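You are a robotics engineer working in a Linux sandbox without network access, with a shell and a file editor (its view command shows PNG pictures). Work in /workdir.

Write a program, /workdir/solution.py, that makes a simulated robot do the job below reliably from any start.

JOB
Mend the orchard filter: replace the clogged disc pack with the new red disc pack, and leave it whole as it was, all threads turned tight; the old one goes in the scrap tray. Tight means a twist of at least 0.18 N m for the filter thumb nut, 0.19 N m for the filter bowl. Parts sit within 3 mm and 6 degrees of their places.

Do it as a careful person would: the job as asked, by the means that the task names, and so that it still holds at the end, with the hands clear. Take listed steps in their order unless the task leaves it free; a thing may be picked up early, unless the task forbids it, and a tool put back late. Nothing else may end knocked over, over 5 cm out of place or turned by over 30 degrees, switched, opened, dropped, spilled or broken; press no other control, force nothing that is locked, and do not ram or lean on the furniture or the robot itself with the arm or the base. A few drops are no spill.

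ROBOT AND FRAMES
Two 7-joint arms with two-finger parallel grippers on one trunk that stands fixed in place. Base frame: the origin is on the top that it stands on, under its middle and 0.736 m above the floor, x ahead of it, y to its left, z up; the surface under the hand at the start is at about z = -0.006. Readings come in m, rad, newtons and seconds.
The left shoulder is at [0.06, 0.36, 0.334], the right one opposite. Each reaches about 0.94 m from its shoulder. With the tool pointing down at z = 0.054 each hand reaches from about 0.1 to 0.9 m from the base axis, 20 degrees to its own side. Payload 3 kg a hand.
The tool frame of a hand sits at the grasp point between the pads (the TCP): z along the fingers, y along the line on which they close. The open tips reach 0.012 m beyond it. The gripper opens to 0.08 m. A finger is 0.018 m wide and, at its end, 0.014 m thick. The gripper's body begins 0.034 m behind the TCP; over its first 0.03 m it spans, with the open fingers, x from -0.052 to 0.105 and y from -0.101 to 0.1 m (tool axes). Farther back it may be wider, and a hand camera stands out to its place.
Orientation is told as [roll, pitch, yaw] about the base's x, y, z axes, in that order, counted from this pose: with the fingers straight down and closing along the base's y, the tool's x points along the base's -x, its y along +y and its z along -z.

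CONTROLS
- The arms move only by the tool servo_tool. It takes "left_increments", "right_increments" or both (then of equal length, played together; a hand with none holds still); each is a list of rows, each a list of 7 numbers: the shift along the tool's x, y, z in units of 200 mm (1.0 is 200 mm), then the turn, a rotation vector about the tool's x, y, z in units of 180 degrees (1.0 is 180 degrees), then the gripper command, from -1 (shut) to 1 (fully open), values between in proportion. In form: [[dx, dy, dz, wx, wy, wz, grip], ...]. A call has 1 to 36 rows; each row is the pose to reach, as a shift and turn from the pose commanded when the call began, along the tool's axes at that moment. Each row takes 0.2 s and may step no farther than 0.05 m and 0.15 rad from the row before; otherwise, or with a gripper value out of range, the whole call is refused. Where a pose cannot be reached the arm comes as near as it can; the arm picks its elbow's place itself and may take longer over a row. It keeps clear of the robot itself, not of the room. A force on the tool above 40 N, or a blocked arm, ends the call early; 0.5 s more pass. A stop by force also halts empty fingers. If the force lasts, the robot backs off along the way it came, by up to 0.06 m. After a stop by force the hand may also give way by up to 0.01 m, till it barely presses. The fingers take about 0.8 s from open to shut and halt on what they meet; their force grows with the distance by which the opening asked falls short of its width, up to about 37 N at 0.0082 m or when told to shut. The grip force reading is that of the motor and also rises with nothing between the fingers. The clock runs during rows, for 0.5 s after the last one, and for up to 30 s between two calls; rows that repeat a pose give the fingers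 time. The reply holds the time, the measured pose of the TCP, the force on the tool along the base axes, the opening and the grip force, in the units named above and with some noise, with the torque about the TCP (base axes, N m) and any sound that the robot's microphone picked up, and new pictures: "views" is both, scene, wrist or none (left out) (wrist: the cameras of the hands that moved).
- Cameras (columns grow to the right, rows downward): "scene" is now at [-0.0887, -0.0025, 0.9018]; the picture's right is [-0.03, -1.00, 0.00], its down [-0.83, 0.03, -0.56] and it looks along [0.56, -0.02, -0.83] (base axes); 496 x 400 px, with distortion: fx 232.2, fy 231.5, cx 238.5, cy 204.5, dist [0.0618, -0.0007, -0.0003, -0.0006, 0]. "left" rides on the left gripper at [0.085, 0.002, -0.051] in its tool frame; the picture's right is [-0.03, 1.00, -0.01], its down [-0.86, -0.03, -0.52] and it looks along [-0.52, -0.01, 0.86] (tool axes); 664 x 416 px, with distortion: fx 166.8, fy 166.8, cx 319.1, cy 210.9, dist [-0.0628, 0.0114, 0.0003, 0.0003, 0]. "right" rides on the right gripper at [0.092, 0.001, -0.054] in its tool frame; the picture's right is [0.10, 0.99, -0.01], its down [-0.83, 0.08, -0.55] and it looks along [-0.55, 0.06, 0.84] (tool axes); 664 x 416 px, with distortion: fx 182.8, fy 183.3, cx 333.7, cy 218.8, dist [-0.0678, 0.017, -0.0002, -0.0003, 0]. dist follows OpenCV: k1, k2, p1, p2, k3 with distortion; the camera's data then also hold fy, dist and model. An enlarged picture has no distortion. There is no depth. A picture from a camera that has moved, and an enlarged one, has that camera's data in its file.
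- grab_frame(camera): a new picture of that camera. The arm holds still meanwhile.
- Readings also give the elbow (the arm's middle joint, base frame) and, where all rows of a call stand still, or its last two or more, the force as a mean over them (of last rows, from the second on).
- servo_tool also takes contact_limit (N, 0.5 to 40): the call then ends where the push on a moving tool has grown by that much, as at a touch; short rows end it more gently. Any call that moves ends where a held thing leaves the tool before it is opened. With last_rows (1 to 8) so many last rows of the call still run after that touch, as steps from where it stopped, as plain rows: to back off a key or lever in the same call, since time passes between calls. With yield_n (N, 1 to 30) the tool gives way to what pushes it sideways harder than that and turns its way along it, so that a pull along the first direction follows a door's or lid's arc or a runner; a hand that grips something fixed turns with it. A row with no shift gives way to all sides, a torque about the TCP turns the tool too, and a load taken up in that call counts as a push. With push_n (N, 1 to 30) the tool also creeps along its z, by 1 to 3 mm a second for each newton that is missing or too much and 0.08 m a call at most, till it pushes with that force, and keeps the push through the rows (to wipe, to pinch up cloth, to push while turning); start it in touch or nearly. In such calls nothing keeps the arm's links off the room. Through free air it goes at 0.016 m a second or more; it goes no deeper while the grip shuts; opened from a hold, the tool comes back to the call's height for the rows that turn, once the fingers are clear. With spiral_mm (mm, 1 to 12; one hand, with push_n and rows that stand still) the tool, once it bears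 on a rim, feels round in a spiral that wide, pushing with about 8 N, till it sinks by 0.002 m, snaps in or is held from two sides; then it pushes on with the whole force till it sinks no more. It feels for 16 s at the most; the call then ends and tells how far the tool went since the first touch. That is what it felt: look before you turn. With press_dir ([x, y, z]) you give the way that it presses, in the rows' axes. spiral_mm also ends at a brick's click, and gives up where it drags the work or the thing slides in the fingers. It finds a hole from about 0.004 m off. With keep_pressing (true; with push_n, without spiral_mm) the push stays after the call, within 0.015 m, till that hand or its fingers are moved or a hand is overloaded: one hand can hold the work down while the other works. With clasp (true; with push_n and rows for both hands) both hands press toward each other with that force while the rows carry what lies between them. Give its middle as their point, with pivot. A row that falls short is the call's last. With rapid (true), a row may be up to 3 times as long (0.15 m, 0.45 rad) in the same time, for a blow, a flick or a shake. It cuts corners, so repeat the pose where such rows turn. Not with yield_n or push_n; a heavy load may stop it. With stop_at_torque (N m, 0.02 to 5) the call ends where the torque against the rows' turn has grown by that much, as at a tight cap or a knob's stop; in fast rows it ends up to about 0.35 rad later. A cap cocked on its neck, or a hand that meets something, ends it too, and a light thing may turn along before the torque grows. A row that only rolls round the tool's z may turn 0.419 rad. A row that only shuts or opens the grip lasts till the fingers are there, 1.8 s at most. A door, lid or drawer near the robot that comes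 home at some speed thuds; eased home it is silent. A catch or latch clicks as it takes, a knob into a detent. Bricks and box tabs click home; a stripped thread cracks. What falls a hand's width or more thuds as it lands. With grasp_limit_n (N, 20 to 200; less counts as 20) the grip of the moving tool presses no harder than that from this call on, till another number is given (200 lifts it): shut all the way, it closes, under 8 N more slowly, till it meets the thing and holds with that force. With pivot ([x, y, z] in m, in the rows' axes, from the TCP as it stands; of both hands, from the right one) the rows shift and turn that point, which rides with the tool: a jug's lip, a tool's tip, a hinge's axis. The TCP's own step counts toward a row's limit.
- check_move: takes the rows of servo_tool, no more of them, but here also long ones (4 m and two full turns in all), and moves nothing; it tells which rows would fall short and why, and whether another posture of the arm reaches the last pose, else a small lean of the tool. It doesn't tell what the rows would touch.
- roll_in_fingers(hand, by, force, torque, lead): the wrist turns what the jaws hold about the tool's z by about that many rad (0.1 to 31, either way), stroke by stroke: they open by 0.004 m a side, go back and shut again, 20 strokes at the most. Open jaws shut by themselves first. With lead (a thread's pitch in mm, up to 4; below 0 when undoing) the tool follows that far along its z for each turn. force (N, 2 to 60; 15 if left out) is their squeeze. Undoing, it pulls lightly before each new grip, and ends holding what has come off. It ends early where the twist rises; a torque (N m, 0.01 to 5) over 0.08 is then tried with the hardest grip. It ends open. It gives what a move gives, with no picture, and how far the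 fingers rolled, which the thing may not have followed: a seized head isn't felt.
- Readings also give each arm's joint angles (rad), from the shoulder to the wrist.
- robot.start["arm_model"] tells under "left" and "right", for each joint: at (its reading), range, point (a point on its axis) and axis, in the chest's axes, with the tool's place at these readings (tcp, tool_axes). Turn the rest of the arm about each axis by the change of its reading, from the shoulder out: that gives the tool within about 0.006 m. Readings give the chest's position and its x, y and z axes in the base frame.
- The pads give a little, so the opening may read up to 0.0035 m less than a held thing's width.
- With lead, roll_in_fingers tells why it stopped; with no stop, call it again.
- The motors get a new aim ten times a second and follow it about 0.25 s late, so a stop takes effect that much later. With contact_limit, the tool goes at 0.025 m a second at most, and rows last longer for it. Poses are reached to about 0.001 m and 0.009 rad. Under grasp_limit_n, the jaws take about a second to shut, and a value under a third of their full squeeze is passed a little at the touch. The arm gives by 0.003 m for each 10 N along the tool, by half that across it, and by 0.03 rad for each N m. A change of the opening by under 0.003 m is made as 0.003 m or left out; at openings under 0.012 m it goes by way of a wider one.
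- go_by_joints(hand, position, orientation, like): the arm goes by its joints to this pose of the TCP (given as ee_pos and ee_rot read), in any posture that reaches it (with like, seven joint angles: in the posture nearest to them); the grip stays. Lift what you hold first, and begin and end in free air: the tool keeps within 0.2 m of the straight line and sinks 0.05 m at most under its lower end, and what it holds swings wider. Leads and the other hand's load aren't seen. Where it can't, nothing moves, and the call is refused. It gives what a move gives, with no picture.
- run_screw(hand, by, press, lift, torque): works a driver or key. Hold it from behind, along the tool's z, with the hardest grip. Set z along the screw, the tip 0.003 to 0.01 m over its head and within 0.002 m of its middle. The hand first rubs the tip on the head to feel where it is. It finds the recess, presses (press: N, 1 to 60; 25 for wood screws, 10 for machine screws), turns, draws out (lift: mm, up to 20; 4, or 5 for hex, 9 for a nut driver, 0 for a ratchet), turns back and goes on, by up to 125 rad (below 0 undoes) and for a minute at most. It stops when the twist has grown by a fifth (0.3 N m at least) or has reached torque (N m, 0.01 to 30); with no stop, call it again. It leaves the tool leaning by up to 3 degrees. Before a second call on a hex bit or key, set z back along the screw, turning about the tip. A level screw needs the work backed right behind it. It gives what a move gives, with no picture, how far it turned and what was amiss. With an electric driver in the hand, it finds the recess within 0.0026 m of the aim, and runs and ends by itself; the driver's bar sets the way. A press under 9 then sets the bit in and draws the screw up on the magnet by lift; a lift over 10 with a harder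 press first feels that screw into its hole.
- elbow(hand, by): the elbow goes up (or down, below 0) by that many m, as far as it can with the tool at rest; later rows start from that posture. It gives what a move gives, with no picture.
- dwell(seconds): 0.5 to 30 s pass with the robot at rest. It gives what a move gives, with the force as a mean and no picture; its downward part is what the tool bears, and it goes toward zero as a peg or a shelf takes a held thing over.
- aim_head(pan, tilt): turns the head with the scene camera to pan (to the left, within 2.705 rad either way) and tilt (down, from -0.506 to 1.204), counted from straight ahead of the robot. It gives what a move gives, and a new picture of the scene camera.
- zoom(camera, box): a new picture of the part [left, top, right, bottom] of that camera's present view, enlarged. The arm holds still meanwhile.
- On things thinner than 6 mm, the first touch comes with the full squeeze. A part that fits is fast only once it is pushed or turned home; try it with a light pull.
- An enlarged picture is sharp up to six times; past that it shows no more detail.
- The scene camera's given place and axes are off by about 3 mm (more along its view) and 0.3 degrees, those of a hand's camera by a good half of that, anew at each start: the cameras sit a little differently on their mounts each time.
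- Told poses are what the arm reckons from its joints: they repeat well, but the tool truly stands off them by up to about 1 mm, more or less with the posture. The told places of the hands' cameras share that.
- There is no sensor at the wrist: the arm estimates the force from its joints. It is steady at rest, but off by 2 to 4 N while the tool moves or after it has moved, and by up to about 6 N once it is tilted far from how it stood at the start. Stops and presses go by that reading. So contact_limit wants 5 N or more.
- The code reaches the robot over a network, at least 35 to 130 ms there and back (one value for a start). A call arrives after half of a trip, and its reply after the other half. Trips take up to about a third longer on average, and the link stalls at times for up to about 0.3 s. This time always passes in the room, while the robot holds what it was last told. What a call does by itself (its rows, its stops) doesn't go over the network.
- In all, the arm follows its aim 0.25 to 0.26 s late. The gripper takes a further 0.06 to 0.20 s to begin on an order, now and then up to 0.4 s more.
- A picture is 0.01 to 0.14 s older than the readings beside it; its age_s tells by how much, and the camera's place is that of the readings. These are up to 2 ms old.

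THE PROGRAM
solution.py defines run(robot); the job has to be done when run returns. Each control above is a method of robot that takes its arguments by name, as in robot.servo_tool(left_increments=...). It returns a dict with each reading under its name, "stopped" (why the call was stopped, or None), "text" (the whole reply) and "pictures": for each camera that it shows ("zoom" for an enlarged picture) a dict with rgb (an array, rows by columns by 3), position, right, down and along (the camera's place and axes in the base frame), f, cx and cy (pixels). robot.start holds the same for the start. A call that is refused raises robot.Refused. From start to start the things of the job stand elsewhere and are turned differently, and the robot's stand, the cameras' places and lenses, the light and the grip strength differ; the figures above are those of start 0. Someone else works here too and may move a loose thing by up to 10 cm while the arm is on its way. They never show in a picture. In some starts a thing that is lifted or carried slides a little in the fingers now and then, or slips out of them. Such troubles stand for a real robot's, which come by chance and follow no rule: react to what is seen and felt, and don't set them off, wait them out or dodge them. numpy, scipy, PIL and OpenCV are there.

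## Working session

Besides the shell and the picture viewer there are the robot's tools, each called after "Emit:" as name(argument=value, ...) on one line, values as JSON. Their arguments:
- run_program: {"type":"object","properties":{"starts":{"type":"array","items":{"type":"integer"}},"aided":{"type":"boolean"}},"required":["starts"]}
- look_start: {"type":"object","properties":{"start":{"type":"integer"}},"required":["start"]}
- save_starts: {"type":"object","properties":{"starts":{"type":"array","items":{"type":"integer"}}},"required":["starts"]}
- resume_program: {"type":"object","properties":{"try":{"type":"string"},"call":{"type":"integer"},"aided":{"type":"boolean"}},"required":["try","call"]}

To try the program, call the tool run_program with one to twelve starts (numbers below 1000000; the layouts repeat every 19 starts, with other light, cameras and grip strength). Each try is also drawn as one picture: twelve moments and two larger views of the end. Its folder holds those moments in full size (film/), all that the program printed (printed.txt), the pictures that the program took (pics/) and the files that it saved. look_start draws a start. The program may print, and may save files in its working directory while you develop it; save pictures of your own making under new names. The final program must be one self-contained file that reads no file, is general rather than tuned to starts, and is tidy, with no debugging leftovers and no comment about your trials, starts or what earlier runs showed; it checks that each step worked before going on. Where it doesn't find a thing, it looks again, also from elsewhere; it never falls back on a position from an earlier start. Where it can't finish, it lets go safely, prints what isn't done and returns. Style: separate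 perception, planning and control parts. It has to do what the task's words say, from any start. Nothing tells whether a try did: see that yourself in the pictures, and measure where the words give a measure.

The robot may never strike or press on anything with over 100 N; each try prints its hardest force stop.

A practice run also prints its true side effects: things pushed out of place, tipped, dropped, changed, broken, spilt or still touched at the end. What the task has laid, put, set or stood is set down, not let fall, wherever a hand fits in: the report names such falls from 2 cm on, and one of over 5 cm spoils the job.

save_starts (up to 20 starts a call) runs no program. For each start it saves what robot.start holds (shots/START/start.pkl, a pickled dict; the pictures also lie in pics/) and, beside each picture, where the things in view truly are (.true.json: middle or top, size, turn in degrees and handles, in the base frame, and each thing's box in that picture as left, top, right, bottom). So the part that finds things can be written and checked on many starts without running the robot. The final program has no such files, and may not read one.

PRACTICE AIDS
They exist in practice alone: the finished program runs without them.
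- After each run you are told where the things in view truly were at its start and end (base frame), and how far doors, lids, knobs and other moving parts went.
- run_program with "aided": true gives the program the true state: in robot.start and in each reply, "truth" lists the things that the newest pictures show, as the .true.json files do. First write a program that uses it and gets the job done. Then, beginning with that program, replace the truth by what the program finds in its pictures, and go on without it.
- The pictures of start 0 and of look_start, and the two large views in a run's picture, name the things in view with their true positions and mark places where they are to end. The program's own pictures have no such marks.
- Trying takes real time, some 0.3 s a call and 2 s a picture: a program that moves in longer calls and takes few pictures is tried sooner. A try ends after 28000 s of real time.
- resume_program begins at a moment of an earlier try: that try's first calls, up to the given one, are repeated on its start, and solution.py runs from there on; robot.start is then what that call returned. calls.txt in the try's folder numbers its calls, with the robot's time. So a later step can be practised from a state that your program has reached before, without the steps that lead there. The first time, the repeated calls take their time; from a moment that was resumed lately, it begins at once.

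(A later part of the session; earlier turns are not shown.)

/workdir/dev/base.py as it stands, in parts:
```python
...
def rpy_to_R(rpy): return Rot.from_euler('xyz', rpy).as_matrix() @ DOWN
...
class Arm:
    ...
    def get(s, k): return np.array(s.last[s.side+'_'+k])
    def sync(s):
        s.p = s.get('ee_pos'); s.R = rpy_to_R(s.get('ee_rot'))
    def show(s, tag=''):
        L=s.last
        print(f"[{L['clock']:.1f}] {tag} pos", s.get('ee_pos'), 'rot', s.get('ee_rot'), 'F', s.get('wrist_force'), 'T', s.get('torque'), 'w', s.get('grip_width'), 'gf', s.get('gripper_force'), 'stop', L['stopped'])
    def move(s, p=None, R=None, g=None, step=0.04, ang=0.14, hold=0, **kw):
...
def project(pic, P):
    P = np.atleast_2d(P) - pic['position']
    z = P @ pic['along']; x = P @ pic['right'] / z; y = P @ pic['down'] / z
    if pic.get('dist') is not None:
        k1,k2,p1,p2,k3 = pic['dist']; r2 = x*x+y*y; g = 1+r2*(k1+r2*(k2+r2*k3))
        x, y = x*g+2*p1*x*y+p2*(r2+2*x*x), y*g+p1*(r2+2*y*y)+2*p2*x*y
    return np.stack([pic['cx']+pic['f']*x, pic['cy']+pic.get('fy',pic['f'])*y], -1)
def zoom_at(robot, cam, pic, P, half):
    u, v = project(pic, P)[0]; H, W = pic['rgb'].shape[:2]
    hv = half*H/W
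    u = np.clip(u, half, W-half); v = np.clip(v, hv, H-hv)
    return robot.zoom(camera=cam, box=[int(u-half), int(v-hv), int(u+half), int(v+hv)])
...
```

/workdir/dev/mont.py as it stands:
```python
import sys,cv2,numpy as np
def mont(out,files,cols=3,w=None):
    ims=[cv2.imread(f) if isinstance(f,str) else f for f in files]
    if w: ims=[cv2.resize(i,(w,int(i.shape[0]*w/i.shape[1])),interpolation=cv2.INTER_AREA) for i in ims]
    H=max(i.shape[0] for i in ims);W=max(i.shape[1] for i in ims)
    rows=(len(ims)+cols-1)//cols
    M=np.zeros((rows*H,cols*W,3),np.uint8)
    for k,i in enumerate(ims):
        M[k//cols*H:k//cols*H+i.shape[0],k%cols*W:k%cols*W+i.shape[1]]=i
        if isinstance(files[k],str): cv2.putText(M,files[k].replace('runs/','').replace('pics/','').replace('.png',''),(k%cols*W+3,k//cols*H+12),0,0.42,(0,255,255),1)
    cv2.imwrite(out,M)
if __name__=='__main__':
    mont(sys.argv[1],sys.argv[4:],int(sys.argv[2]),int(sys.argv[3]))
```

View /workdir/my/a.png

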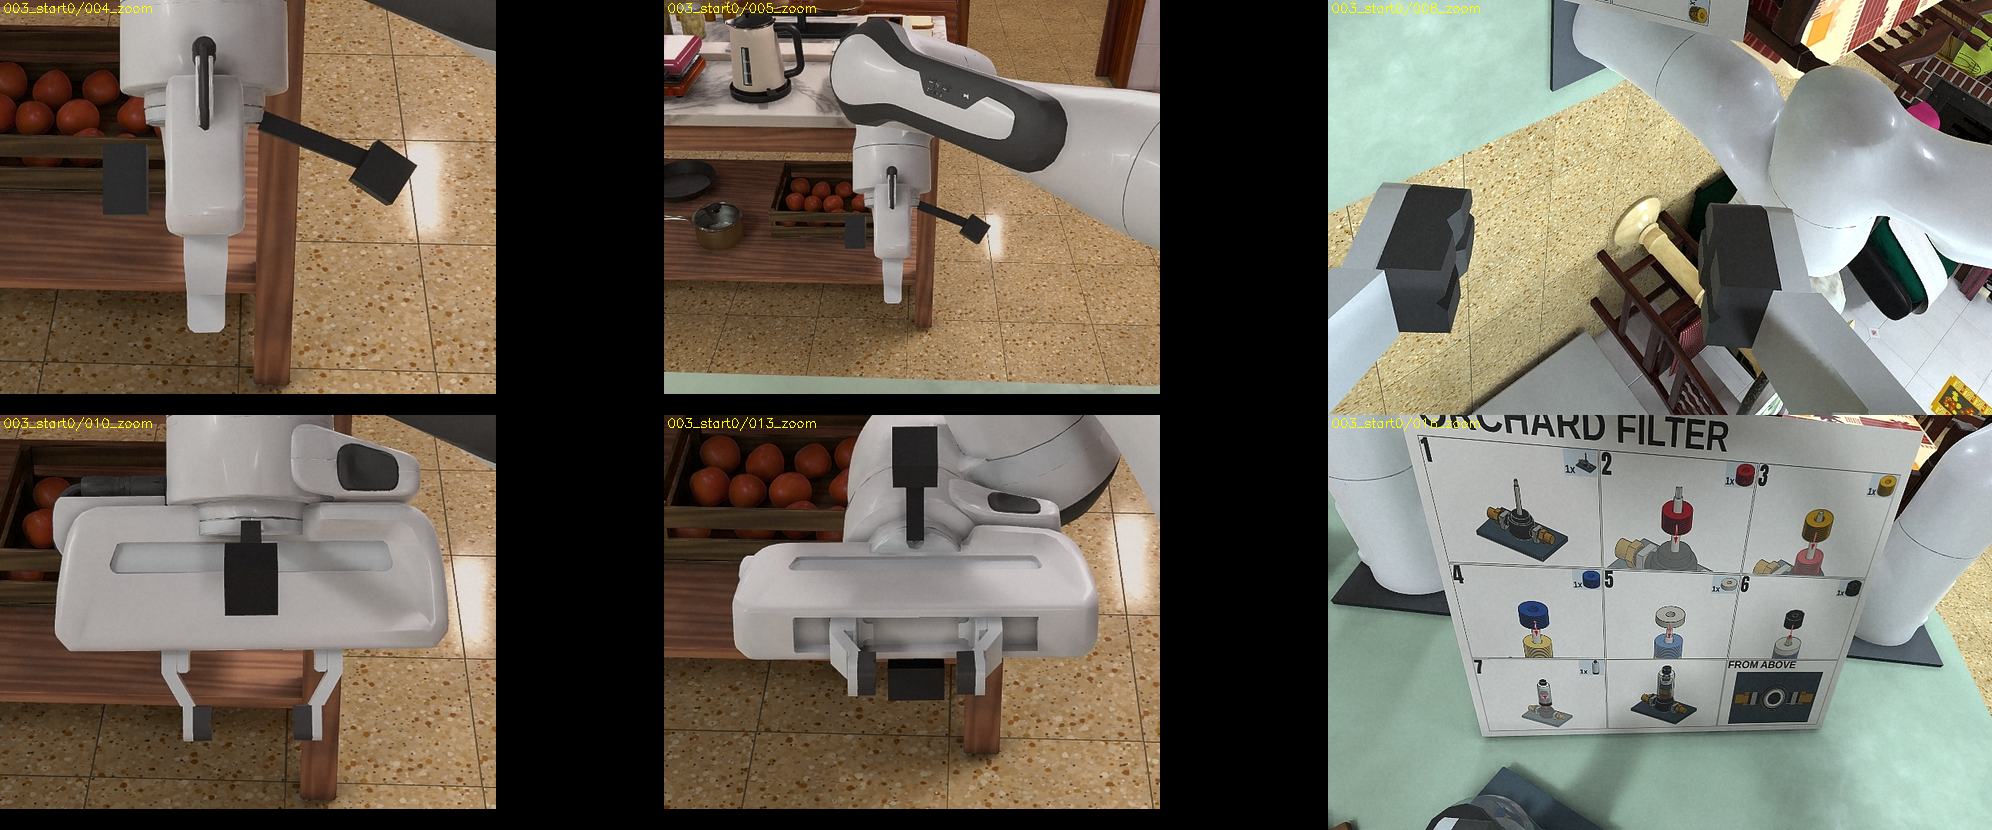

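View /workdir/my/b.png

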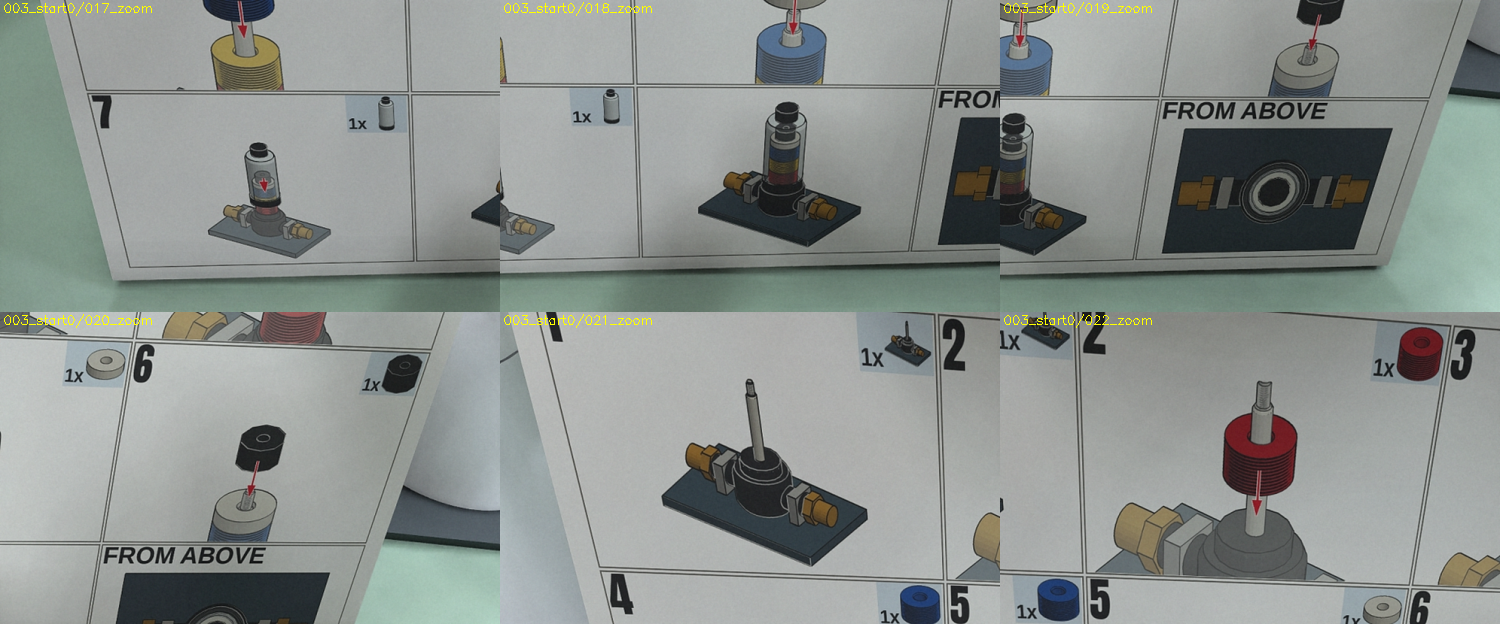

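```bash
cd /workdir && cat > dev/util.py <<'EOF'
import json,sys,os,glob
sys.path.insert(0,'/workdir/dev')
from base import *
from mont import mont
def load(path):
    path=path.replace('.png','').replace('.json','')
    p=json.load(open(path+'.json'))
    for k in ('position','right','down','along','dist'):
        if k in p: p[k]=np.array(p[k],float)
    p['rgb']=cv2.imread(path+'.png')[:,:,::-1].copy()
    return p
EOF
python3 -c "
import sys; sys.path.insert(0,'dev')
from util import *
p=load('runs/003_start0/pics/004_zoom')
R=rpy_to_R([0.707,0,1.573]);P=np.array([0.4498,0.0001,0.4502])
S=2.5
im=cv2.resize(p['rgb'][:,:,::-1],None,fx=S,fy=S,interpolation=cv2.INTER_CUBIC)
f=lambda x,z: tuple(int(v) for v in project(p,P+R@[x,0,z])[0]*S)
for x in range(-60,121,10):
    cv2.line(im,f(x/1e3,-0.14),f(x/1e3,0.02),(0,255,0) if x else (0,0,255),1); cv2.putText(im,str(x),f(x/1e3,0.025),0,0.5,(255,0,0),1)
for z in range(-140,21,10):
    cv2.line(im,f(-0.06,z/1e3),f(0.12,z/1e3),(0,255,0) if z else (0,0,255),1); cv2.putText(im,str(z),f(0.122,z/1e3),0,0.5,(255,0,0),1)
cv2.imwrite('my/a.png',im)
import pickle
for s in range(20):
    d=pickle.load(open(f'shots/{s}/start.pkl','rb'))
    c=d['pictures']['right'];R=rpy_to_R(d['right_ee_rot'])
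    sc=d['pictures']['scene']
    print(s,np.round(R.T@(c['position']-d['right_ee_pos']),3),np.round(R.T@c['along'],2),c['f'],c['rgb'].shape[:2],np.round(d['right_ee_pos'],2),np.round(d['right_ee_rot'],2),np.round(d['left_ee_pos'],2),np.round(sc['position'],2),sc['f'],d['head pan, tilt'],d['arm_model']['right']['point'][0])
"
```

```text
0 [ 0.092  0.002 -0.054] [-0.54  0.06  0.84] 182.8 (416, 664) [ 0.54 -0.37  0.4 ] [ 0. -0.  0.] [0.65 0.16 0.44] [-0.09 -0.    0.9 ] 232.2 [-0.035, 0.97] [0.06, -0.36, 0.0]
1 [ 0.087 -0.001 -0.051] [-0.54  0.    0.84] 151.6 (416, 664) [ 0.6  -0.25  0.34] [-0. -0. -0.] [0.64 0.24 0.4 ] [-0.09 -0.01  0.9 ] 215.0 [-0.157, 1.011] [0.06, -0.36, 0.0]
2 [ 0.09   0.003 -0.052] [-0.52 -0.01  0.85] 155.3 (416, 664) [ 0.69 -0.36  0.39] [0. 0. 0.] [0.6  0.28 0.44] [-0.09  0.    0.9 ] 219.4 [0.049, 0.935] [0.06, -0.36, 0.0]
3 [ 0.088 -0.    -0.052] [-0.49  0.02  0.87] 144.2 (416, 664) [ 0.57 -0.16  0.42] [0. 0. 0.] [0.64 0.28 0.37] [-0.09  0.01  0.9 ] 233.8 [0.173, 1.026] [0.06, -0.36, 0.0]
4 [ 0.09  -0.003 -0.053] [-0.52 -0.06  0.85] 213.6 (416, 664) [ 0.62 -0.22  0.42] [ 0.  0. -0.] [0.64 0.21 0.42] [-0.09 -0.    0.9 ] 256.5 [-0.063, 0.929] [0.06, -0.36, 0.0]
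5 [ 0.086 -0.005 -0.049] [-0.5  -0.    0.86] 217.8 (416, 664) [ 0.55 -0.28  0.37] [ 0.  0. -0.] [0.66 0.18 0.36] [-0.09 -0.    0.91] 267.8 [-0.009, 0.925] [0.06, -0.36, 0.0]
6 [ 0.087  0.006 -0.049] [-0.61  0.01  0.8 ] 166.5 (416, 664) [ 0.48 -0.29  0.38] [0. 0. 0.] [0.57 0.14 0.38] [-0.09  0.    0.9 ] 224.1 [0.073, 1.058] [0.06, -0.36, 0.0]
7 [ 0.08   0.    -0.049] [-0.51 -0.03  0.86] 208.2 (416, 664) [ 0.58 -0.28  0.33] [0. 0. 0.] [0.52 0.16 0.33] [-0.09  0.    0.9 ] 253.1 [0.033, 0.965] [0.06, -0.36, 0.0]
8 [ 0.09   0.003 -0.049] [-0.62  0.04  0.78] 191.3 (416, 664) [ 0.52 -0.31  0.4 ] [ 0. -0. -0.] [0.48 0.06 0.43] [-0.09 -0.01  0.9 ] 250.0 [-0.105, 0.97] [0.06, -0.36, 0.0]
9 [ 0.085  0.005 -0.052] [-0.6  -0.01  0.8 ] 188.1 (416, 664) [ 0.48 -0.04  0.41] [0. 0. 0.] [0.56 0.35 0.34] [-0.1   0.    0.89] 243.7 [0.07, 1.087] [0.06, -0.36, 0.0]
10 [ 0.083 -0.001 -0.05 ] [-0.63 -0.    0.78] 194.4 (416, 664) [ 0.56 -0.31  0.44] [0. 0. 0.] [0.58 0.21 0.38] [-0.09 -0.    0.9 ] 250.6 [-0.005, 0.988] [0.06, -0.36, 0.0]
11 [ 0.093 -0.004 -0.054] [-0.62  0.    0.78] 207.7 (416, 664) [ 0.69 -0.36  0.39] [0. 0. 0.] [0.45 0.26 0.4 ] [-0.09  0.    0.9 ] 237.1 [0.031, 0.962] [0.06, -0.36, 0.0]
12 [ 0.086 -0.003 -0.054] [-0.52  0.03  0.86] 208.6 (416, 664) [ 0.48 -0.2   0.36] [0. 0. 0.] [0.56 0.15 0.36] [-0.1  -0.01  0.89] 254.4 [-0.108, 1.138] [0.06, -0.36, 0.0]
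13 [ 0.089  0.002 -0.053] [-0.52 -0.    0.85] 227.6 (416, 664) [ 0.61 -0.18  0.35] [0. 0. 0.] [0.48 0.18 0.4 ] [-0.09  0.01  0.9 ] 270.3 [0.15, 1.045] [0.06, -0.36, 0.0]
14 [ 0.089  0.    -0.054] [-0.55 -0.05  0.83] 213.7 (416, 664) [ 0.53 -0.31  0.43] [ 0.  0. -0.] [0.53 0.14 0.41] [-0.09  0.01  0.9 ] 237.0 [0.077, 0.983] [0.06, -0.36, 0.0]
15 [ 0.09   0.    -0.049] [-0.6  -0.05  0.8 ] 170.3 (416, 664) [ 0.55 -0.13  0.37] [0. 0. 0.] [0.5  0.44 0.34] [-0.09  0.02  0.9 ] 230.8 [0.237, 1.0] [0.06, -0.36, 0.0]
16 [ 0.09  -0.004 -0.053] [-0.52 -0.04  0.86] 171.3 (416, 664) [ 0.62 -0.27  0.35] [0. 0. 0.] [0.54 0.22 0.42] [-0.1   0.01  0.89] 221.2 [0.168, 1.098] [0.06, -0.36, 0.0]
17 [ 0.091 -0.003 -0.051] [-0.53 -0.03  0.84] 206.0 (416, 664) [ 0.59 -0.22  0.37] [ 0.    0.   -0.01] [0.49 0.18 0.36] [-0.09  0.01  0.9 ] 228.3 [0.14, 1.026] [0.06, -0.36, 0.0]
18 [ 0.092 -0.001 -0.053] [-0.52  0.02  0.85] 233.3 (416, 664) [ 0.49 -0.28  0.44] [0. 0. 0.] [0.66 0.22 0.34] [-0.09  0.    0.9 ] 263.1 [0.042, 0.977] [0.06, -0.36, 0.0]
19 [ 0.092 -0.    -0.052] [-0.52 -0.    0.86] 199.8 (416, 664) [ 0.55 -0.35  0.39] [0. 0. 0.] [0.62 0.17 0.37] [-0.09 -0.02  0.9 ] 237.5 [-0.3, 0.96] [0.06, -0.36, 0.0]
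```

View /workdir/my/a.png

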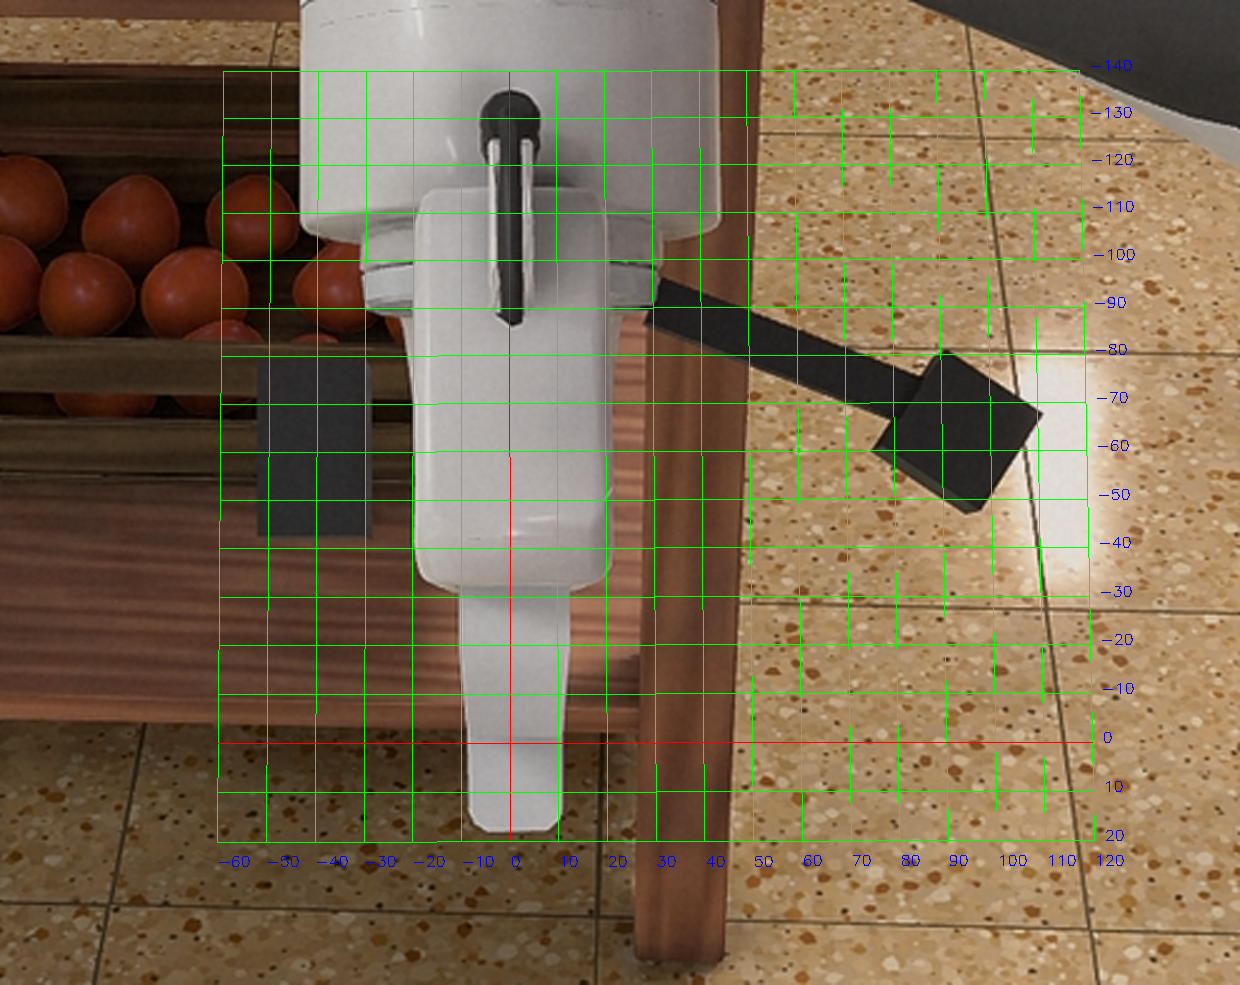

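```bash
cd /workdir && cat >> dev/base.py <<'EOF'
def pose(yaw, tilt=0.0): return rpy_to_R([0, np.radians(tilt), np.radians(yaw)])
def extra(rep):
    keep=[l for l in rep['text'].split('\n') if not l.startswith(('left_','right_','chest','head pan','clock','left joints'))]
    print('    >>', ' | '.join(keep))
def side(robot, P, half=56):
    pic = robot.grab_frame(camera='left')['pictures']['left'] if not hasattr(side,'pic') else side.pic
    side.pic = pic
    r = zoom_at(robot,'left',pic,P,half)
    t = r.get('truth')
    if t:
        t = t['things'] if isinstance(t, dict) else t
        print('    truth', [(o['name'],o.get('centre'),o.get('yaw'),o.get('tilt')) for o in t if o['name'] in side.names])
    return r
side.names = ['filter bowl','filter head','filter thumb nut']
EOF
cat dev/base.py - > solution.py <<'EOF'
def run(robot):
    C=np.array([0.483,-0.097,-0.006]); Z=np.array([0,0,1.])
    l = Arm(robot,'left'); l.move([0.56,0.12,0.17],pose(-110,-45),hold=4); l.show()
    side(robot,C+Z*0.11,90); side(robot,C+Z*0.15); side(robot,C+Z*0.06)
    a = Arm(robot, 'right')
    a.move(C+Z*0.26,pose(-45),hold=3,views='wrist'); a.show()
    pic=a.last['pictures']['right']
    zoom_at(robot,'right',pic,C+Z*0.19,56)
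    a.move(C+Z*0.192+pose(-45)[:,1]*0.001,g=0.2,hold=4,step=0.02); a.show('at knob')
    a.move(g=-1,hold=8); a.show('shut'); extra(a.last)
    a.move(g=0.2,hold=8); a.show('open')
    a.move(C+Z*0.192-pose(-45)[:,1]*0.001,hold=4); a.show('at knob')
    a.move(g=-1,hold=8); a.show('shut')
    side(robot,C+Z*0.15)
    a.move(g=0.2,hold=8); a.show('open')
    a.move(C+Z*0.192,hold=2)
    for k in range(3):
        a.last=robot.roll_in_fingers(hand='right',by=-3.14,force=25,torque=1.0,lead=-3); a.sync(); a.show('roll'); extra(a.last)
        side(robot,C+Z*0.11,90)
EOF
```

```text
(no output)
```

Emit:
run_program(starts=[0], aided=true)

```text
start 0: the program ran to its end; ended at 77 s after 21 calls; force stops 0; side effects: none; picture: runs/004_start0/film.png
truly, at the start (base frame, m): filter head middle [0.483, -0.097, 0.073], turned 63.0 degrees; red disc pack middle [0.483, -0.333, 0.013], turned 76.0 degrees; yellow disc pack middle [0.483, -0.097, 0.095], turned 63.0 degrees; blue disc pack middle [0.483, -0.097, 0.117], turned 63.0 degrees; filter collar middle [0.483, -0.097, 0.133], turned 63.0 degrees; filter thumb nut middle [0.483, -0.097, 0.149], turned 52.0 degrees; filter bowl middle [0.483, -0.097, 0.12], turned 63.0 degrees; clogged disc pack middle [0.483, -0.097, 0.073], turned 63.0 degrees; filter scrap top [0.532, 0.11, -0.002], turned 92.0 degrees; filter spares board middle [0.538, -0.293, 0.003], turned 39.0 degrees
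truly, at the end (base frame, m): filter head middle [0.483, -0.097, 0.073], turned 63.0 degrees; red disc pack middle [0.483, -0.333, 0.013], turned 76.0 degrees; yellow disc pack middle [0.483, -0.097, 0.095], turned 63.0 degrees; blue disc pack middle [0.483, -0.097, 0.117], turned 63.0 degrees; filter collar middle [0.483, -0.097, 0.133], turned 63.0 degrees; filter thumb nut middle [0.483, -0.097, 0.149], turned 52.0 degrees; filter bowl middle [0.483, -0.097, 0.124], turned -117.0 degrees; clogged disc pack middle [0.483, -0.097, 0.073], turned 63.0 degrees; filter scrap top [0.532, 0.11, -0.002], turned 92.0 degrees; scrap tray middle [0.532, 0.11, 0.009], turned 92.0 degrees; filter spares board middle [0.538, -0.293, 0.003], turned 39.0 degrees; orchard filter leaflet middle [0.222, 0.004, 0.127], turned 97.0 degrees
, 0.149], 52.0, 0), ('filter bowl', [0.483, -0.097, 0.12], 63.0, 0)]
    truth [('filter head', [0.483, -0.097, 0.073], 63.0, 0), ('filter thumb nut', [0.483, -0.097, 0.149], 52.0, 0), ('filter bowl', [0.483, -0.097, 0.12], 63.0, 0)]
[7.4]  pos [ 0.4825 -0.097   0.2538] rot [ 0.     0.005 -0.787] F [-0.8 -2.8  1.2] T [ 0.41 -0.24 -0.02] w 0.0801 gf 0.1 stop None
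[9.6] at knob pos [ 0.4836 -0.0963  0.1861] rot [ 0.     0.005 -0.787] F [ 0.  -4.   1.1] T [ 0.4  -0.05 -0.14] w 0.0479 gf 0.0 stop None
[12.2] shut pos [ 0.4831 -0.0971  0.1858] rot [-0.003  0.002 -0.787] F [-4.8 -6.6  3.4] T [ 0.42 -0.19 -0.03] w 0.0309 gf 36.9 stop None
    >> right joints allow a turn about the tool's z of: [0.698, -5.061]
[15.4] open pos [ 0.483  -0.0972  0.1858] rot [-0.003  0.002 -0.787] F [-0.8 -3.2  2. ] T [ 0.4  -0.14 -0.04] w 0.0479 gf 0.0 stop None
[16.9] at knob pos [ 0.483  -0.0972  0.1858] rot [-0.003  0.002 -0.787] F [-0.8 -2.9  1.9] T [ 0.38 -0.14 -0.03] w 0.0479 gf 0.1 stop None
[19.5] shut pos [ 0.483  -0.0972  0.1858] rot [-0.003  0.002 -0.787] F [-0.8 -3.   2. ] T [ 0.37 -0.13 -0.03] w 0.0309 gf 37.1 stop None
    truth [('filter head', [0.483, -0.097, 0.073], 63.0, 0), ('filter thumb nut', [0.483, -0.097, 0.149], 52.0, 0), ('filter bowl', [0.483, -0.097, 0.12], 63.0, 0)]
[22.1] open pos [ 0.483  -0.0972  0.1858] rot [-0.003  0.002 -0.787] F [-0.8 -2.9  2. ] T [ 0.37 -0.12 -0.04] w 0.0479 gf 0.1 stop None
[34.4] roll pos [ 0.4835 -0.098   0.1871] rot [-2.000e-03  2.000e-03  2.356e+00] F [ 1.1 -3.   2. ] T [ 0.36 -0.06 -0.12] w 0.0483 gf 0.0 stop None
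    >> fingers rolled: -3.142 | strokes: 2
    truth [('filter head', [0.483, -0.097, 0.073], 63.0, 0), ('filter thumb nut', [0.483, -0.097, 0.149], 52.0, 0), ('filter bowl', [0.483, -0.097, 0.121], -118.0, 0)]
[55.6] roll pos [ 0.4834 -0.0981  0.1886] rot [-2.000e-03 -3.000e-03  2.363e+00] F [-1.1 -4.2  0.9] T [ 0.52 -0.28 -0.18] w 0.0483 gf 0.0 stop None
    >> fingers rolled: -3.142 | strokes: 3
    truth [('filter head', [0.483, -0.097, 0.073], 63.0, 0), ('filter thumb nut', [0.483, -0.097, 0.149], 52.0, 0), ('filter bowl', [0.483, -0.097, 0.123], 63.0, 0)]
[77.2] roll pos [ 0.4833 -0.0977  0.1898] rot [ 1.000e-03 -3.000e-03  2.365e+00] F [-0.9 -2.4  2.1] T [ 0.18 -0.09 -0.05] w 0.0483 gf 0.1 stop None
    >> fingers rolled: -3.142 | strokes: 3
    truth [('filter head', [0.483, -0.097, 0.073], 63.0, 0), ('filter thumb nut', [0.483, -0.097, 0.149], 52.0, 0), ('filter bowl', [0.483, -0.097, 0.124], -117.0, 0)]
```

```bash
cd /workdir; P=runs/004_start0/pics; python3 dev/mont.py my/a.png 3 0 $(ls $P/*zoom.png | head -5) $(ls $P/*zoom.png | tail -1)
```

```text
(no output)
```

View /workdir/my/a.png

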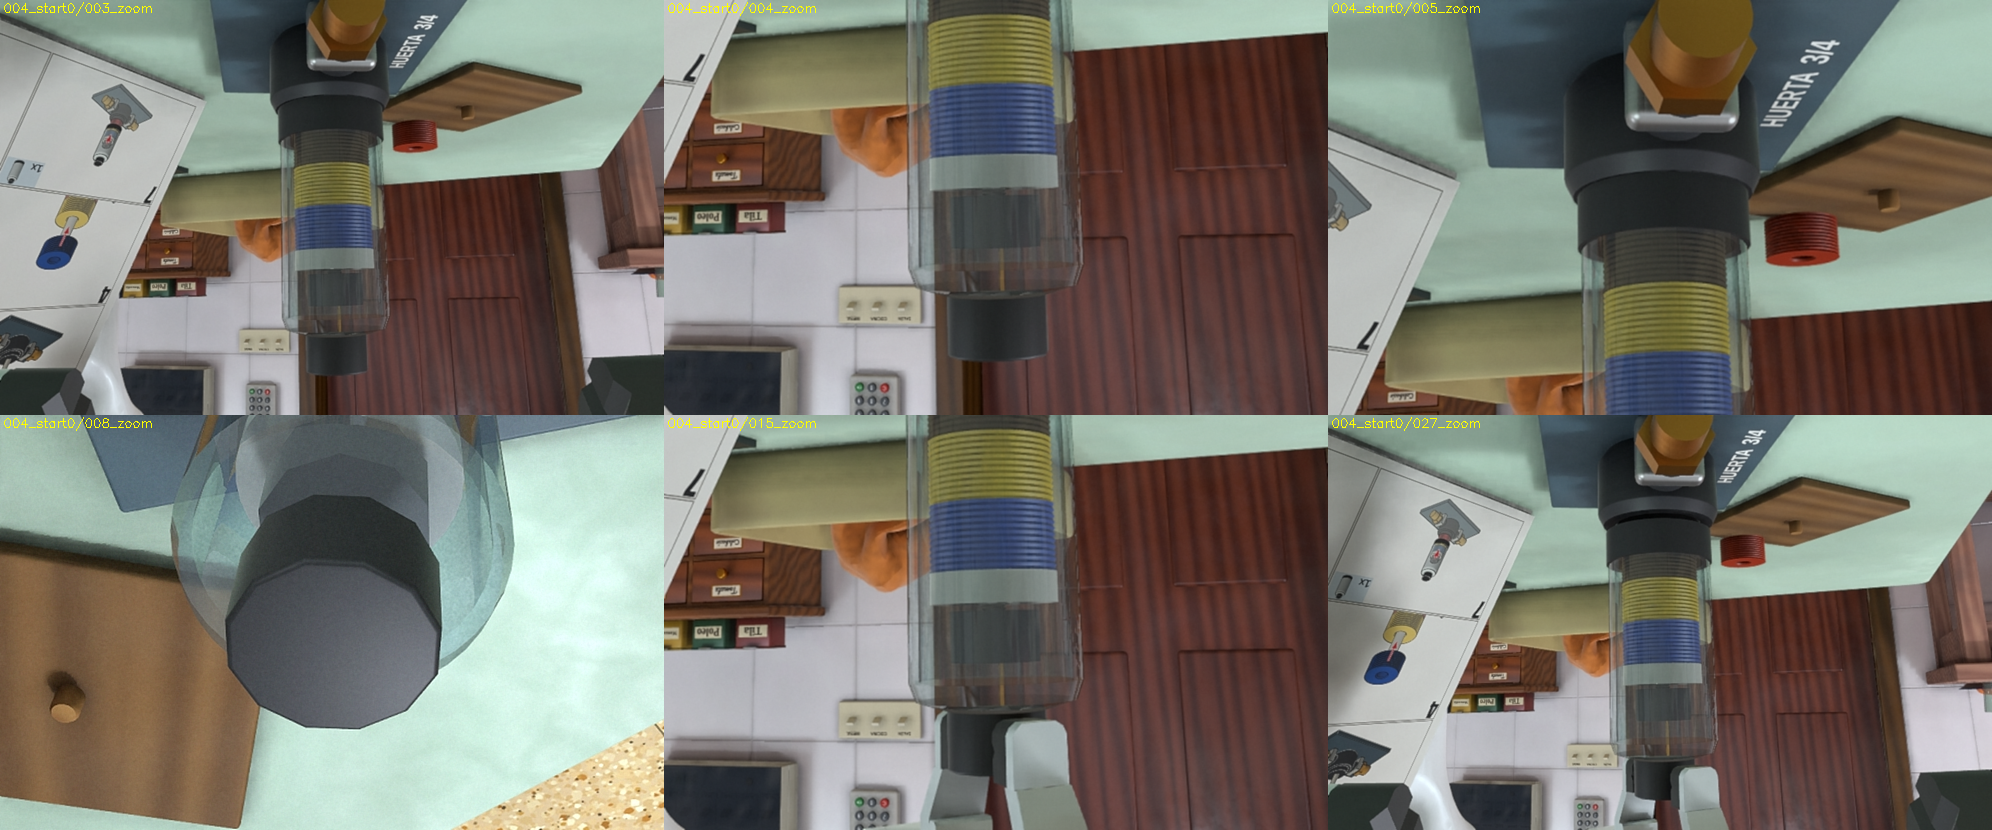

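```bash
cd /workdir && cat dev/base.py - > solution.py <<'EOF'
def run(robot):
    C=np.array([0.483,-0.097,-0.006]); Z=np.array([0,0,1.])
    a = Arm(robot, 'right')
    a.last=robot.roll_in_fingers(hand='right',by=-20,force=25,torque=1.0,lead=-3); a.sync(); a.show('roll'); extra(a.last); print(a.last.keys())
    side(robot,C+Z*0.11,90)
    a.g=-1
    a.move(a.p+Z*0.02,step=0.005,contact_limit=12); a.show('lift'); extra(a.last)
    side(robot,C+Z*0.06)
    a.move(a.p+Z*0.1,step=0.02); a.show('lift'); extra(a.last)
    side(robot,C+Z*0.06); side(robot,C+Z*0.15)
    a.move(R=pose(70))
    a.move([0.53,-0.48,a.p[2]],R=pose(0),views='wrist'); a.show('over'); extra(a.last)
    a.move([0.53,-0.48,0.145]); a.show()
    a.move([0.53,-0.48,0.12],step=0.002,contact_limit=6); a.show('down'); extra(a.last)
    a.move(g=0.6,hold=2); a.show()
    a.move(a.p+Z*0.1,views='wrist')
    a.move(C+Z*0.22,pose(-45),hold=3,views='wrist'); a.show()
    pic=a.last['pictures']['right']
    zoom_at(robot,'right',pic,C+Z*0.15,56)
    a.move(C+Z*0.161,g=0.2,hold=4,step=0.02); a.show('at nut')
    side(robot,C+Z*0.15)
    a.last=robot.roll_in_fingers(hand='right',by=-6.28,force=25,torque=1.0,lead=-1.5); a.sync(); a.show('roll'); extra(a.last)
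    side(robot,C+Z*0.15)
EOF
```

```text
(no output)
```

Emit:
resume_program(try="004_start0", call=21, aided=true)

```text
start 0: the program ran to its end; ended at 174 s after 20 calls; force stops 0; side effects: none; picture: runs/005_start0/film.png
truly, at the start (base frame, m): filter head middle [0.483, -0.097, 0.073], turned 63.0 degrees; red disc pack middle [0.483, -0.333, 0.013], turned 76.0 degrees; yellow disc pack middle [0.483, -0.097, 0.095], turned 63.0 degrees; blue disc pack middle [0.483, -0.097, 0.117], turned 63.0 degrees; filter collar middle [0.483, -0.097, 0.133], turned 63.0 degrees; filter thumb nut middle [0.483, -0.097, 0.149], turned 52.0 degrees; filter bowl middle [0.483, -0.097, 0.12], turned 63.0 degrees; clogged disc pack middle [0.483, -0.097, 0.073], turned 63.0 degrees; filter scrap top [0.532, 0.11, -0.002], turned 92.0 degrees; filter spares board middle [0.538, -0.293, 0.003], turned 39.0 degrees
truly, at the end (base frame, m): filter head middle [0.483, -0.097, 0.073], turned 63.0 degrees; red disc pack middle [0.483, -0.333, 0.013], turned 76.0 degrees; yellow disc pack middle [0.483, -0.097, 0.095], turned 63.0 degrees; blue disc pack middle [0.483, -0.097, 0.117], turned 63.0 degrees; filter collar middle [0.483, -0.097, 0.133], turned 63.0 degrees; filter thumb nut middle [0.483, -0.097, 0.15], turned 53.0 degrees; filter bowl middle [0.531, -0.481, 0.064], turned -72.0 degrees; clogged disc pack middle [0.483, -0.097, 0.073], turned 63.0 degrees; filter scrap top [0.532, 0.11, -0.002], turned 92.0 degrees; scrap tray middle [0.532, 0.11, 0.009], turned 92.0 degrees; filter spares board middle [0.538, -0.293, 0.003], turned 39.0 degrees; orchard filter leaflet middle [0.222, 0.004, 0.127], turned 97.0 degrees
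    truth [('filter head', [0.483, -0.097, 0.073], 63.0, 0), ('filter thumb nut', [0.483, -0.097, 0.149], 52.0, 0), ('filter bowl', [0.483, -0.098, 0.155], 153.0, 0)]
[128.5] lift pos [ 0.4837 -0.0974  0.3205] rot [ 0.009 -0.003 -2.34 ] F [ 1.  -1.7  0.5] T [ 0.17 -0.08 -0.1 ] w 0.0311 gf 36.9 stop None
    >> right joints allow a turn about the tool's z of: [6.109, -0.175]
    truth [('filter head', [0.483, -0.097, 0.073], 63.0, 0), ('filter thumb nut', [0.483, -0.097, 0.149], 52.0, 0), ('filter bowl', [0.483, -0.098, 0.255], 153.0, 0)]
    truth [('filter head', [0.483, -0.097, 0.073], 63.0, 0), ('filter thumb nut', [0.483, -0.097, 0.149], 52.0, 0), ('filter bowl', [0.483, -0.097, 0.255], 153.0, 0)]
[135.9] over pos [ 0.5308 -0.4798  0.3212] rot [-0.004  0.003  0.003] F [-1.1 -1.8  1.1] T [ 0.19 -0.21 -0.18] w 0.0311 gf 36.3 stop None
    >> right joints allow a turn about the tool's z of: [2.443, -3.316]
[137.5]  pos [ 0.5306 -0.4788  0.1451] rot [-0.002 -0.002  0.005] F [ 0.3 -2.5  0.9] T [ 0.3  -0.14 -0.06] w 0.0311 gf 36.0 stop None
[140.3] down pos [ 0.5309 -0.4797  0.1293] rot [ 0.    -0.002  0.005] F [-0.5 -4.   2.3] T [ 0.48 -0.18 -0.16] w 0.0311 gf 36.6 stop stopped in row 11 (right hand): the force on the tool changed by as much as was asked; the commanded pose now lies on the row's line, as far along as the tool got
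    >> right joints allow a turn about the tool's z of: [2.269, -4.014] | stopped in row 11 (right hand): the force on the tool changed by as much as was asked; the commanded pose now lies on the row's line, as far along as the tool got
[141.8]  pos [ 0.5309 -0.4797  0.1292] rot [0.    0.    0.005] F [-0.3 -3.7  1.7] T [ 0.42 -0.2  -0.17] w 0.0641 gf 0.0 stop None
[146.1]  pos [ 0.4842 -0.0966  0.2139] rot [ 0.002  0.    -0.787] F [-1.1 -4.6  1.7] T [ 0.58 -0.22 -0.11] w 0.0641 gf 0.1 stop None
[148.2] at nut pos [ 0.484  -0.0963  0.1552] rot [ 0.002  0.    -0.787] F [-1.4 -1.4  0.9] T [ 0.09 -0.15 -0.13] w 0.0481 gf 0.1 stop None
    truth [('filter head', [0.483, -0.097, 0.073], 63.0, 0), ('filter thumb nut', [0.483, -0.097, 0.149], 52.0, 0), ('filter bowl', [0.531, -0.481, 0.064], -72.0, 0)]
[173.8] roll pos [ 0.4833 -0.0977  0.1561] rot [0.009 0.    2.347] F [-1.3 -1.7  2. ] T [ 0.16 -0.18 -0.05] w 0.0452 gf 0.0 stop None
    >> fingers rolled: -6.283 | strokes: 3
    truth [('filter head', [0.483, -0.097, 0.073], 63.0, 0), ('filter thumb nut', [0.483, -0.097, 0.15], 53.0, 0), ('filter bowl', [0.531, -0.481, 0.064], -72.0, 0)]
```

```bash
cd /workdir; head -8 runs/005_start0/printed.txt | cut -c1-700; tail -3 runs/005_start0/calls.txt; P=runs/005_start0/pics; python3 dev/mont.py my/a.png 3 0 $(ls $P/*zoom.png | tail -6)
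```

```text
[125.4] roll pos [ 0.4837 -0.0978  0.2001] rot [ 0.01  -0.003 -2.34 ] F [ 1.1 -2.2  0.2] T [ 0.3   0.03 -0.02] w 0.0313 gf 20.8 stop it has come off its thread and is still held
    >> fingers rolled: -10.996 | strokes: 5 | stopped: it has come off its thread and is still held
dict_keys(['stopped', 'text', 'clock', 'left_ee_pos', 'left_ee_rot', 'left_wrist_force', 'left_torque', 'left_grip_width', 'left_gripper_force', 'left_joint angles', 'left_elbow', 'right_ee_pos', 'right_ee_rot', 'right_wrist_force', 'right_torque', 'right_grip_width', 'right_gripper_force', 'right_joint angles', 'right_elbow', 'chest position', 'chest axes', 'head pan, tilt', 'fingers rolled', 'strokes', 'truth', 'pictures'])
    truth [('filter head', [0.483, -0.097, 0.073], 63.0, 0), ('filter thumb nut', [0.483, -0.097, 0.149], 52.0, 0), ('filter bowl', [0.483, -0.098, 0.135], 153.0, 0)]
[126.9] lift pos [ 0.4831 -0.0978  0.2207] rot [ 0.01  -0.003 -2.34 ] F [ 1.1 -3.2  1.3] T [ 0.41 -0.08 -0.13] w 0.0311 gf 36.1 stop None
    >> right joints allow a turn about the tool's z of: [5.411, -0.175]
    truth [('filter head', [0.483, -0.097, 0.073], 63.0, 0), ('filter thumb nut', [0.483, -0.097, 0.149], 52.0, 0), ('filter bowl', [0.483, -0.098, 0.155], 153.0, 0)]
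[128.5] lift pos [ 0.4837 -0.0974  0.3205] rot [ 0.009 -0.003 -2.34 ] F [ 1.  -1.7  0.5] T [ 0.17 -0.08 -0.1 ] w 0.0311 gf 36.9 stop None
39 148.2 s zoom
40 173.8 s roll_in_fingers
41 173.9 s zoom
```

View /workdir/my/a.png

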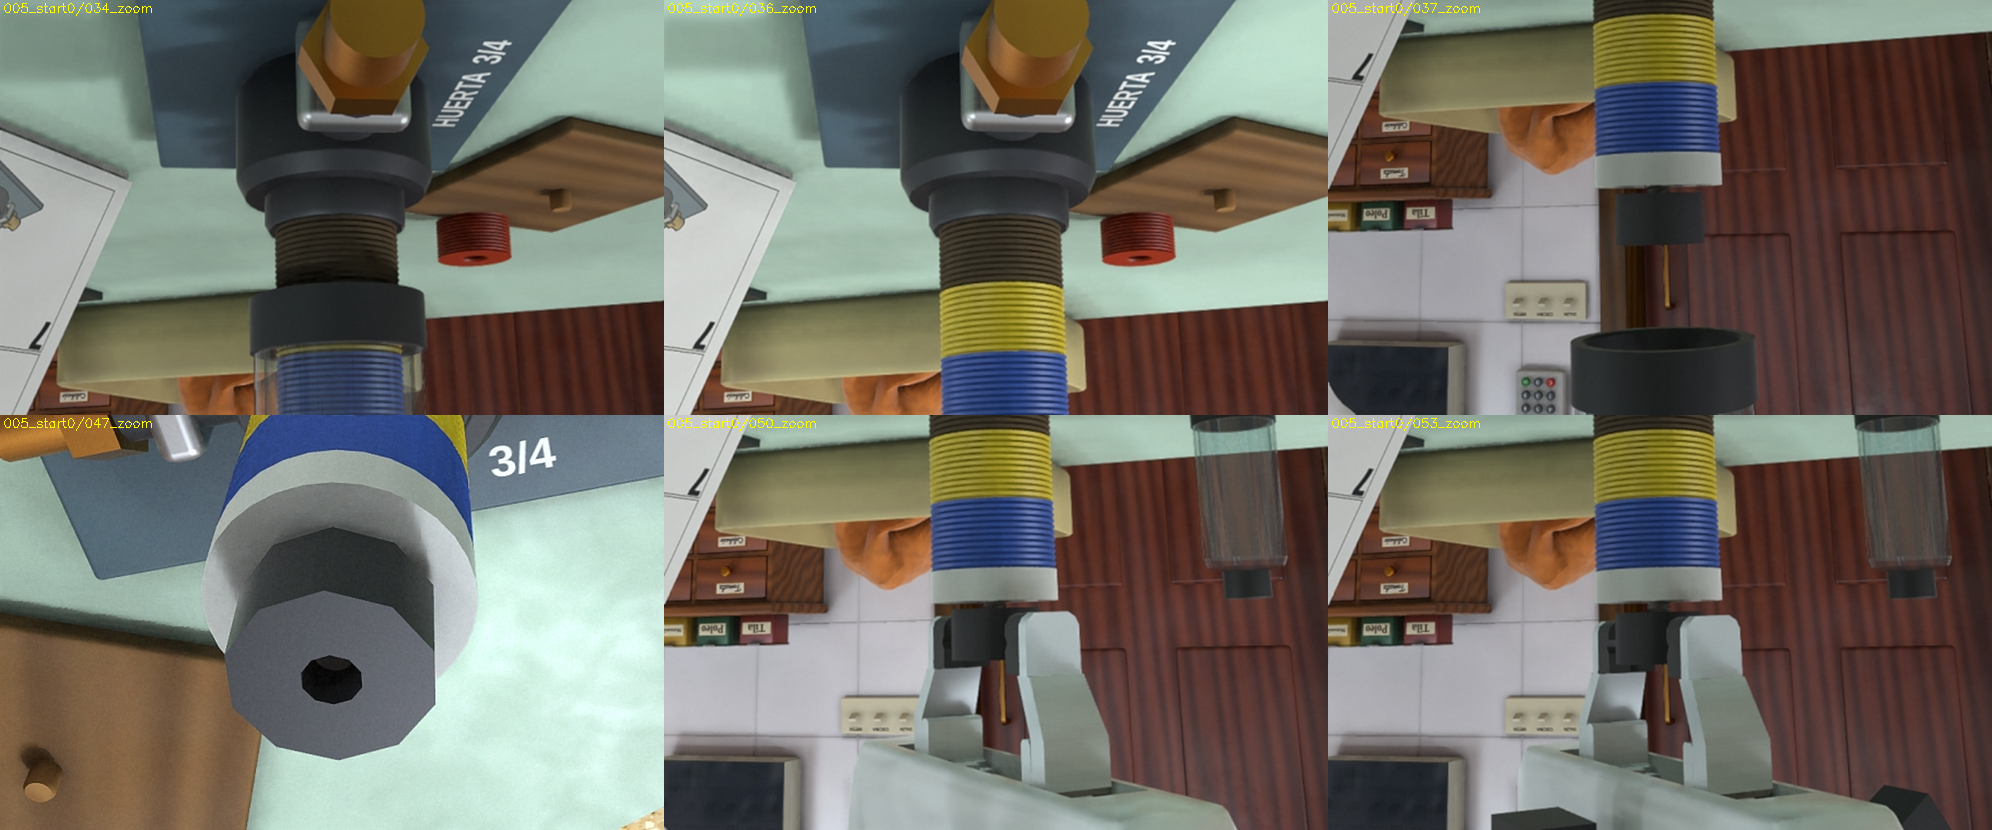

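```bash
cd /workdir && cat dev/base.py - > solution.py <<'EOF'
def run(robot):
    C=np.array([0.4833,-0.0975,-0.006]); Z=np.array([0,0,1.])
    side.names=['filter thumb nut']
    a = Arm(robot, 'right')
    t=time.time()
    a.last=robot.roll_in_fingers(hand='right',by=-31,force=25,torque=1.0,lead=-1.5); a.sync(); a.show('roll'); extra(a.last); print('wall',time.time()-t)
    side(robot,C+Z*0.15)
    if not a.last['stopped']:
        a.last=robot.roll_in_fingers(hand='right',by=-31,force=25,torque=1.0,lead=-1.5); a.sync(); a.show('roll'); extra(a.last)
        side(robot,C+Z*0.15)
    a.g=-1
    a.move(a.p+Z*0.03,step=0.005,contact_limit=12,views='wrist'); a.show('lift'); extra(a.last)
    pic=a.last['pictures']['right']; zoom_at(robot,'right',pic,a.p-Z*0.015,70)
    a.move(a.p+Z*0.03)
    j=a.get('joint angles')[6]
    a.move(R=a.R@Rot.from_rotvec([0,0,-j/2]).as_matrix());a.show(); print(a.get('joint angles'))
    a.move([0.63,-0.03,a.p[2]],R=pose(0)); a.move([0.63,-0.03,0.02]); a.move([0.63,-0.03,0.0],step=0.002,contact_limit=6); a.show('down')
    a.move(g=0.6,hold=2); a.move(a.p+Z*0.2)
    spots=[(0.63,-0.19),(0.42,-0.27),(0.42,-0.40)]
    for name,top,spot in zip(['filter collar','blue disc pack','yellow disc pack'],[0.144+0.006,0.134-0.003,0.112-0.003],spots):
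        side.names=[name]
        R=pose(-60,42)
        a.move(C+Z*0.21,R,g=0.6,views='wrist'); a.show('above'); print(a.get('joint angles'))
        pic=a.last['pictures']['right']; zoom_at(robot,'right',pic,C+Z*top,56)
        a.move(C+Z*top,step=0.005,contact_limit=8,hold=1); a.show('at'); 
        a.move(g=-1,hold=2,views='wrist'); a.show('shut')
        pic=a.last['pictures']['right']; zoom_at(robot,'right',pic,a.p,80)
        side(robot,C+Z*0.14,90)
        a.move(C+Z*0.20,step=0.005,contact_limit=12,views='wrist'); a.show('lift')
        pic=a.last['pictures']['right']; zoom_at(robot,'right',pic,a.p,80)
        side(robot,C+Z*0.16,70)
        a.move([*spot,0.22],pose(0,42)); a.move([*spot,0.025]); a.move([*spot,0.0],step=0.002,contact_limit=6); a.show('down')
        a.move(g=0.6,hold=2); a.move(a.p+Z*0.2,views='wrist')
EOF
```

```text
(no output)
```

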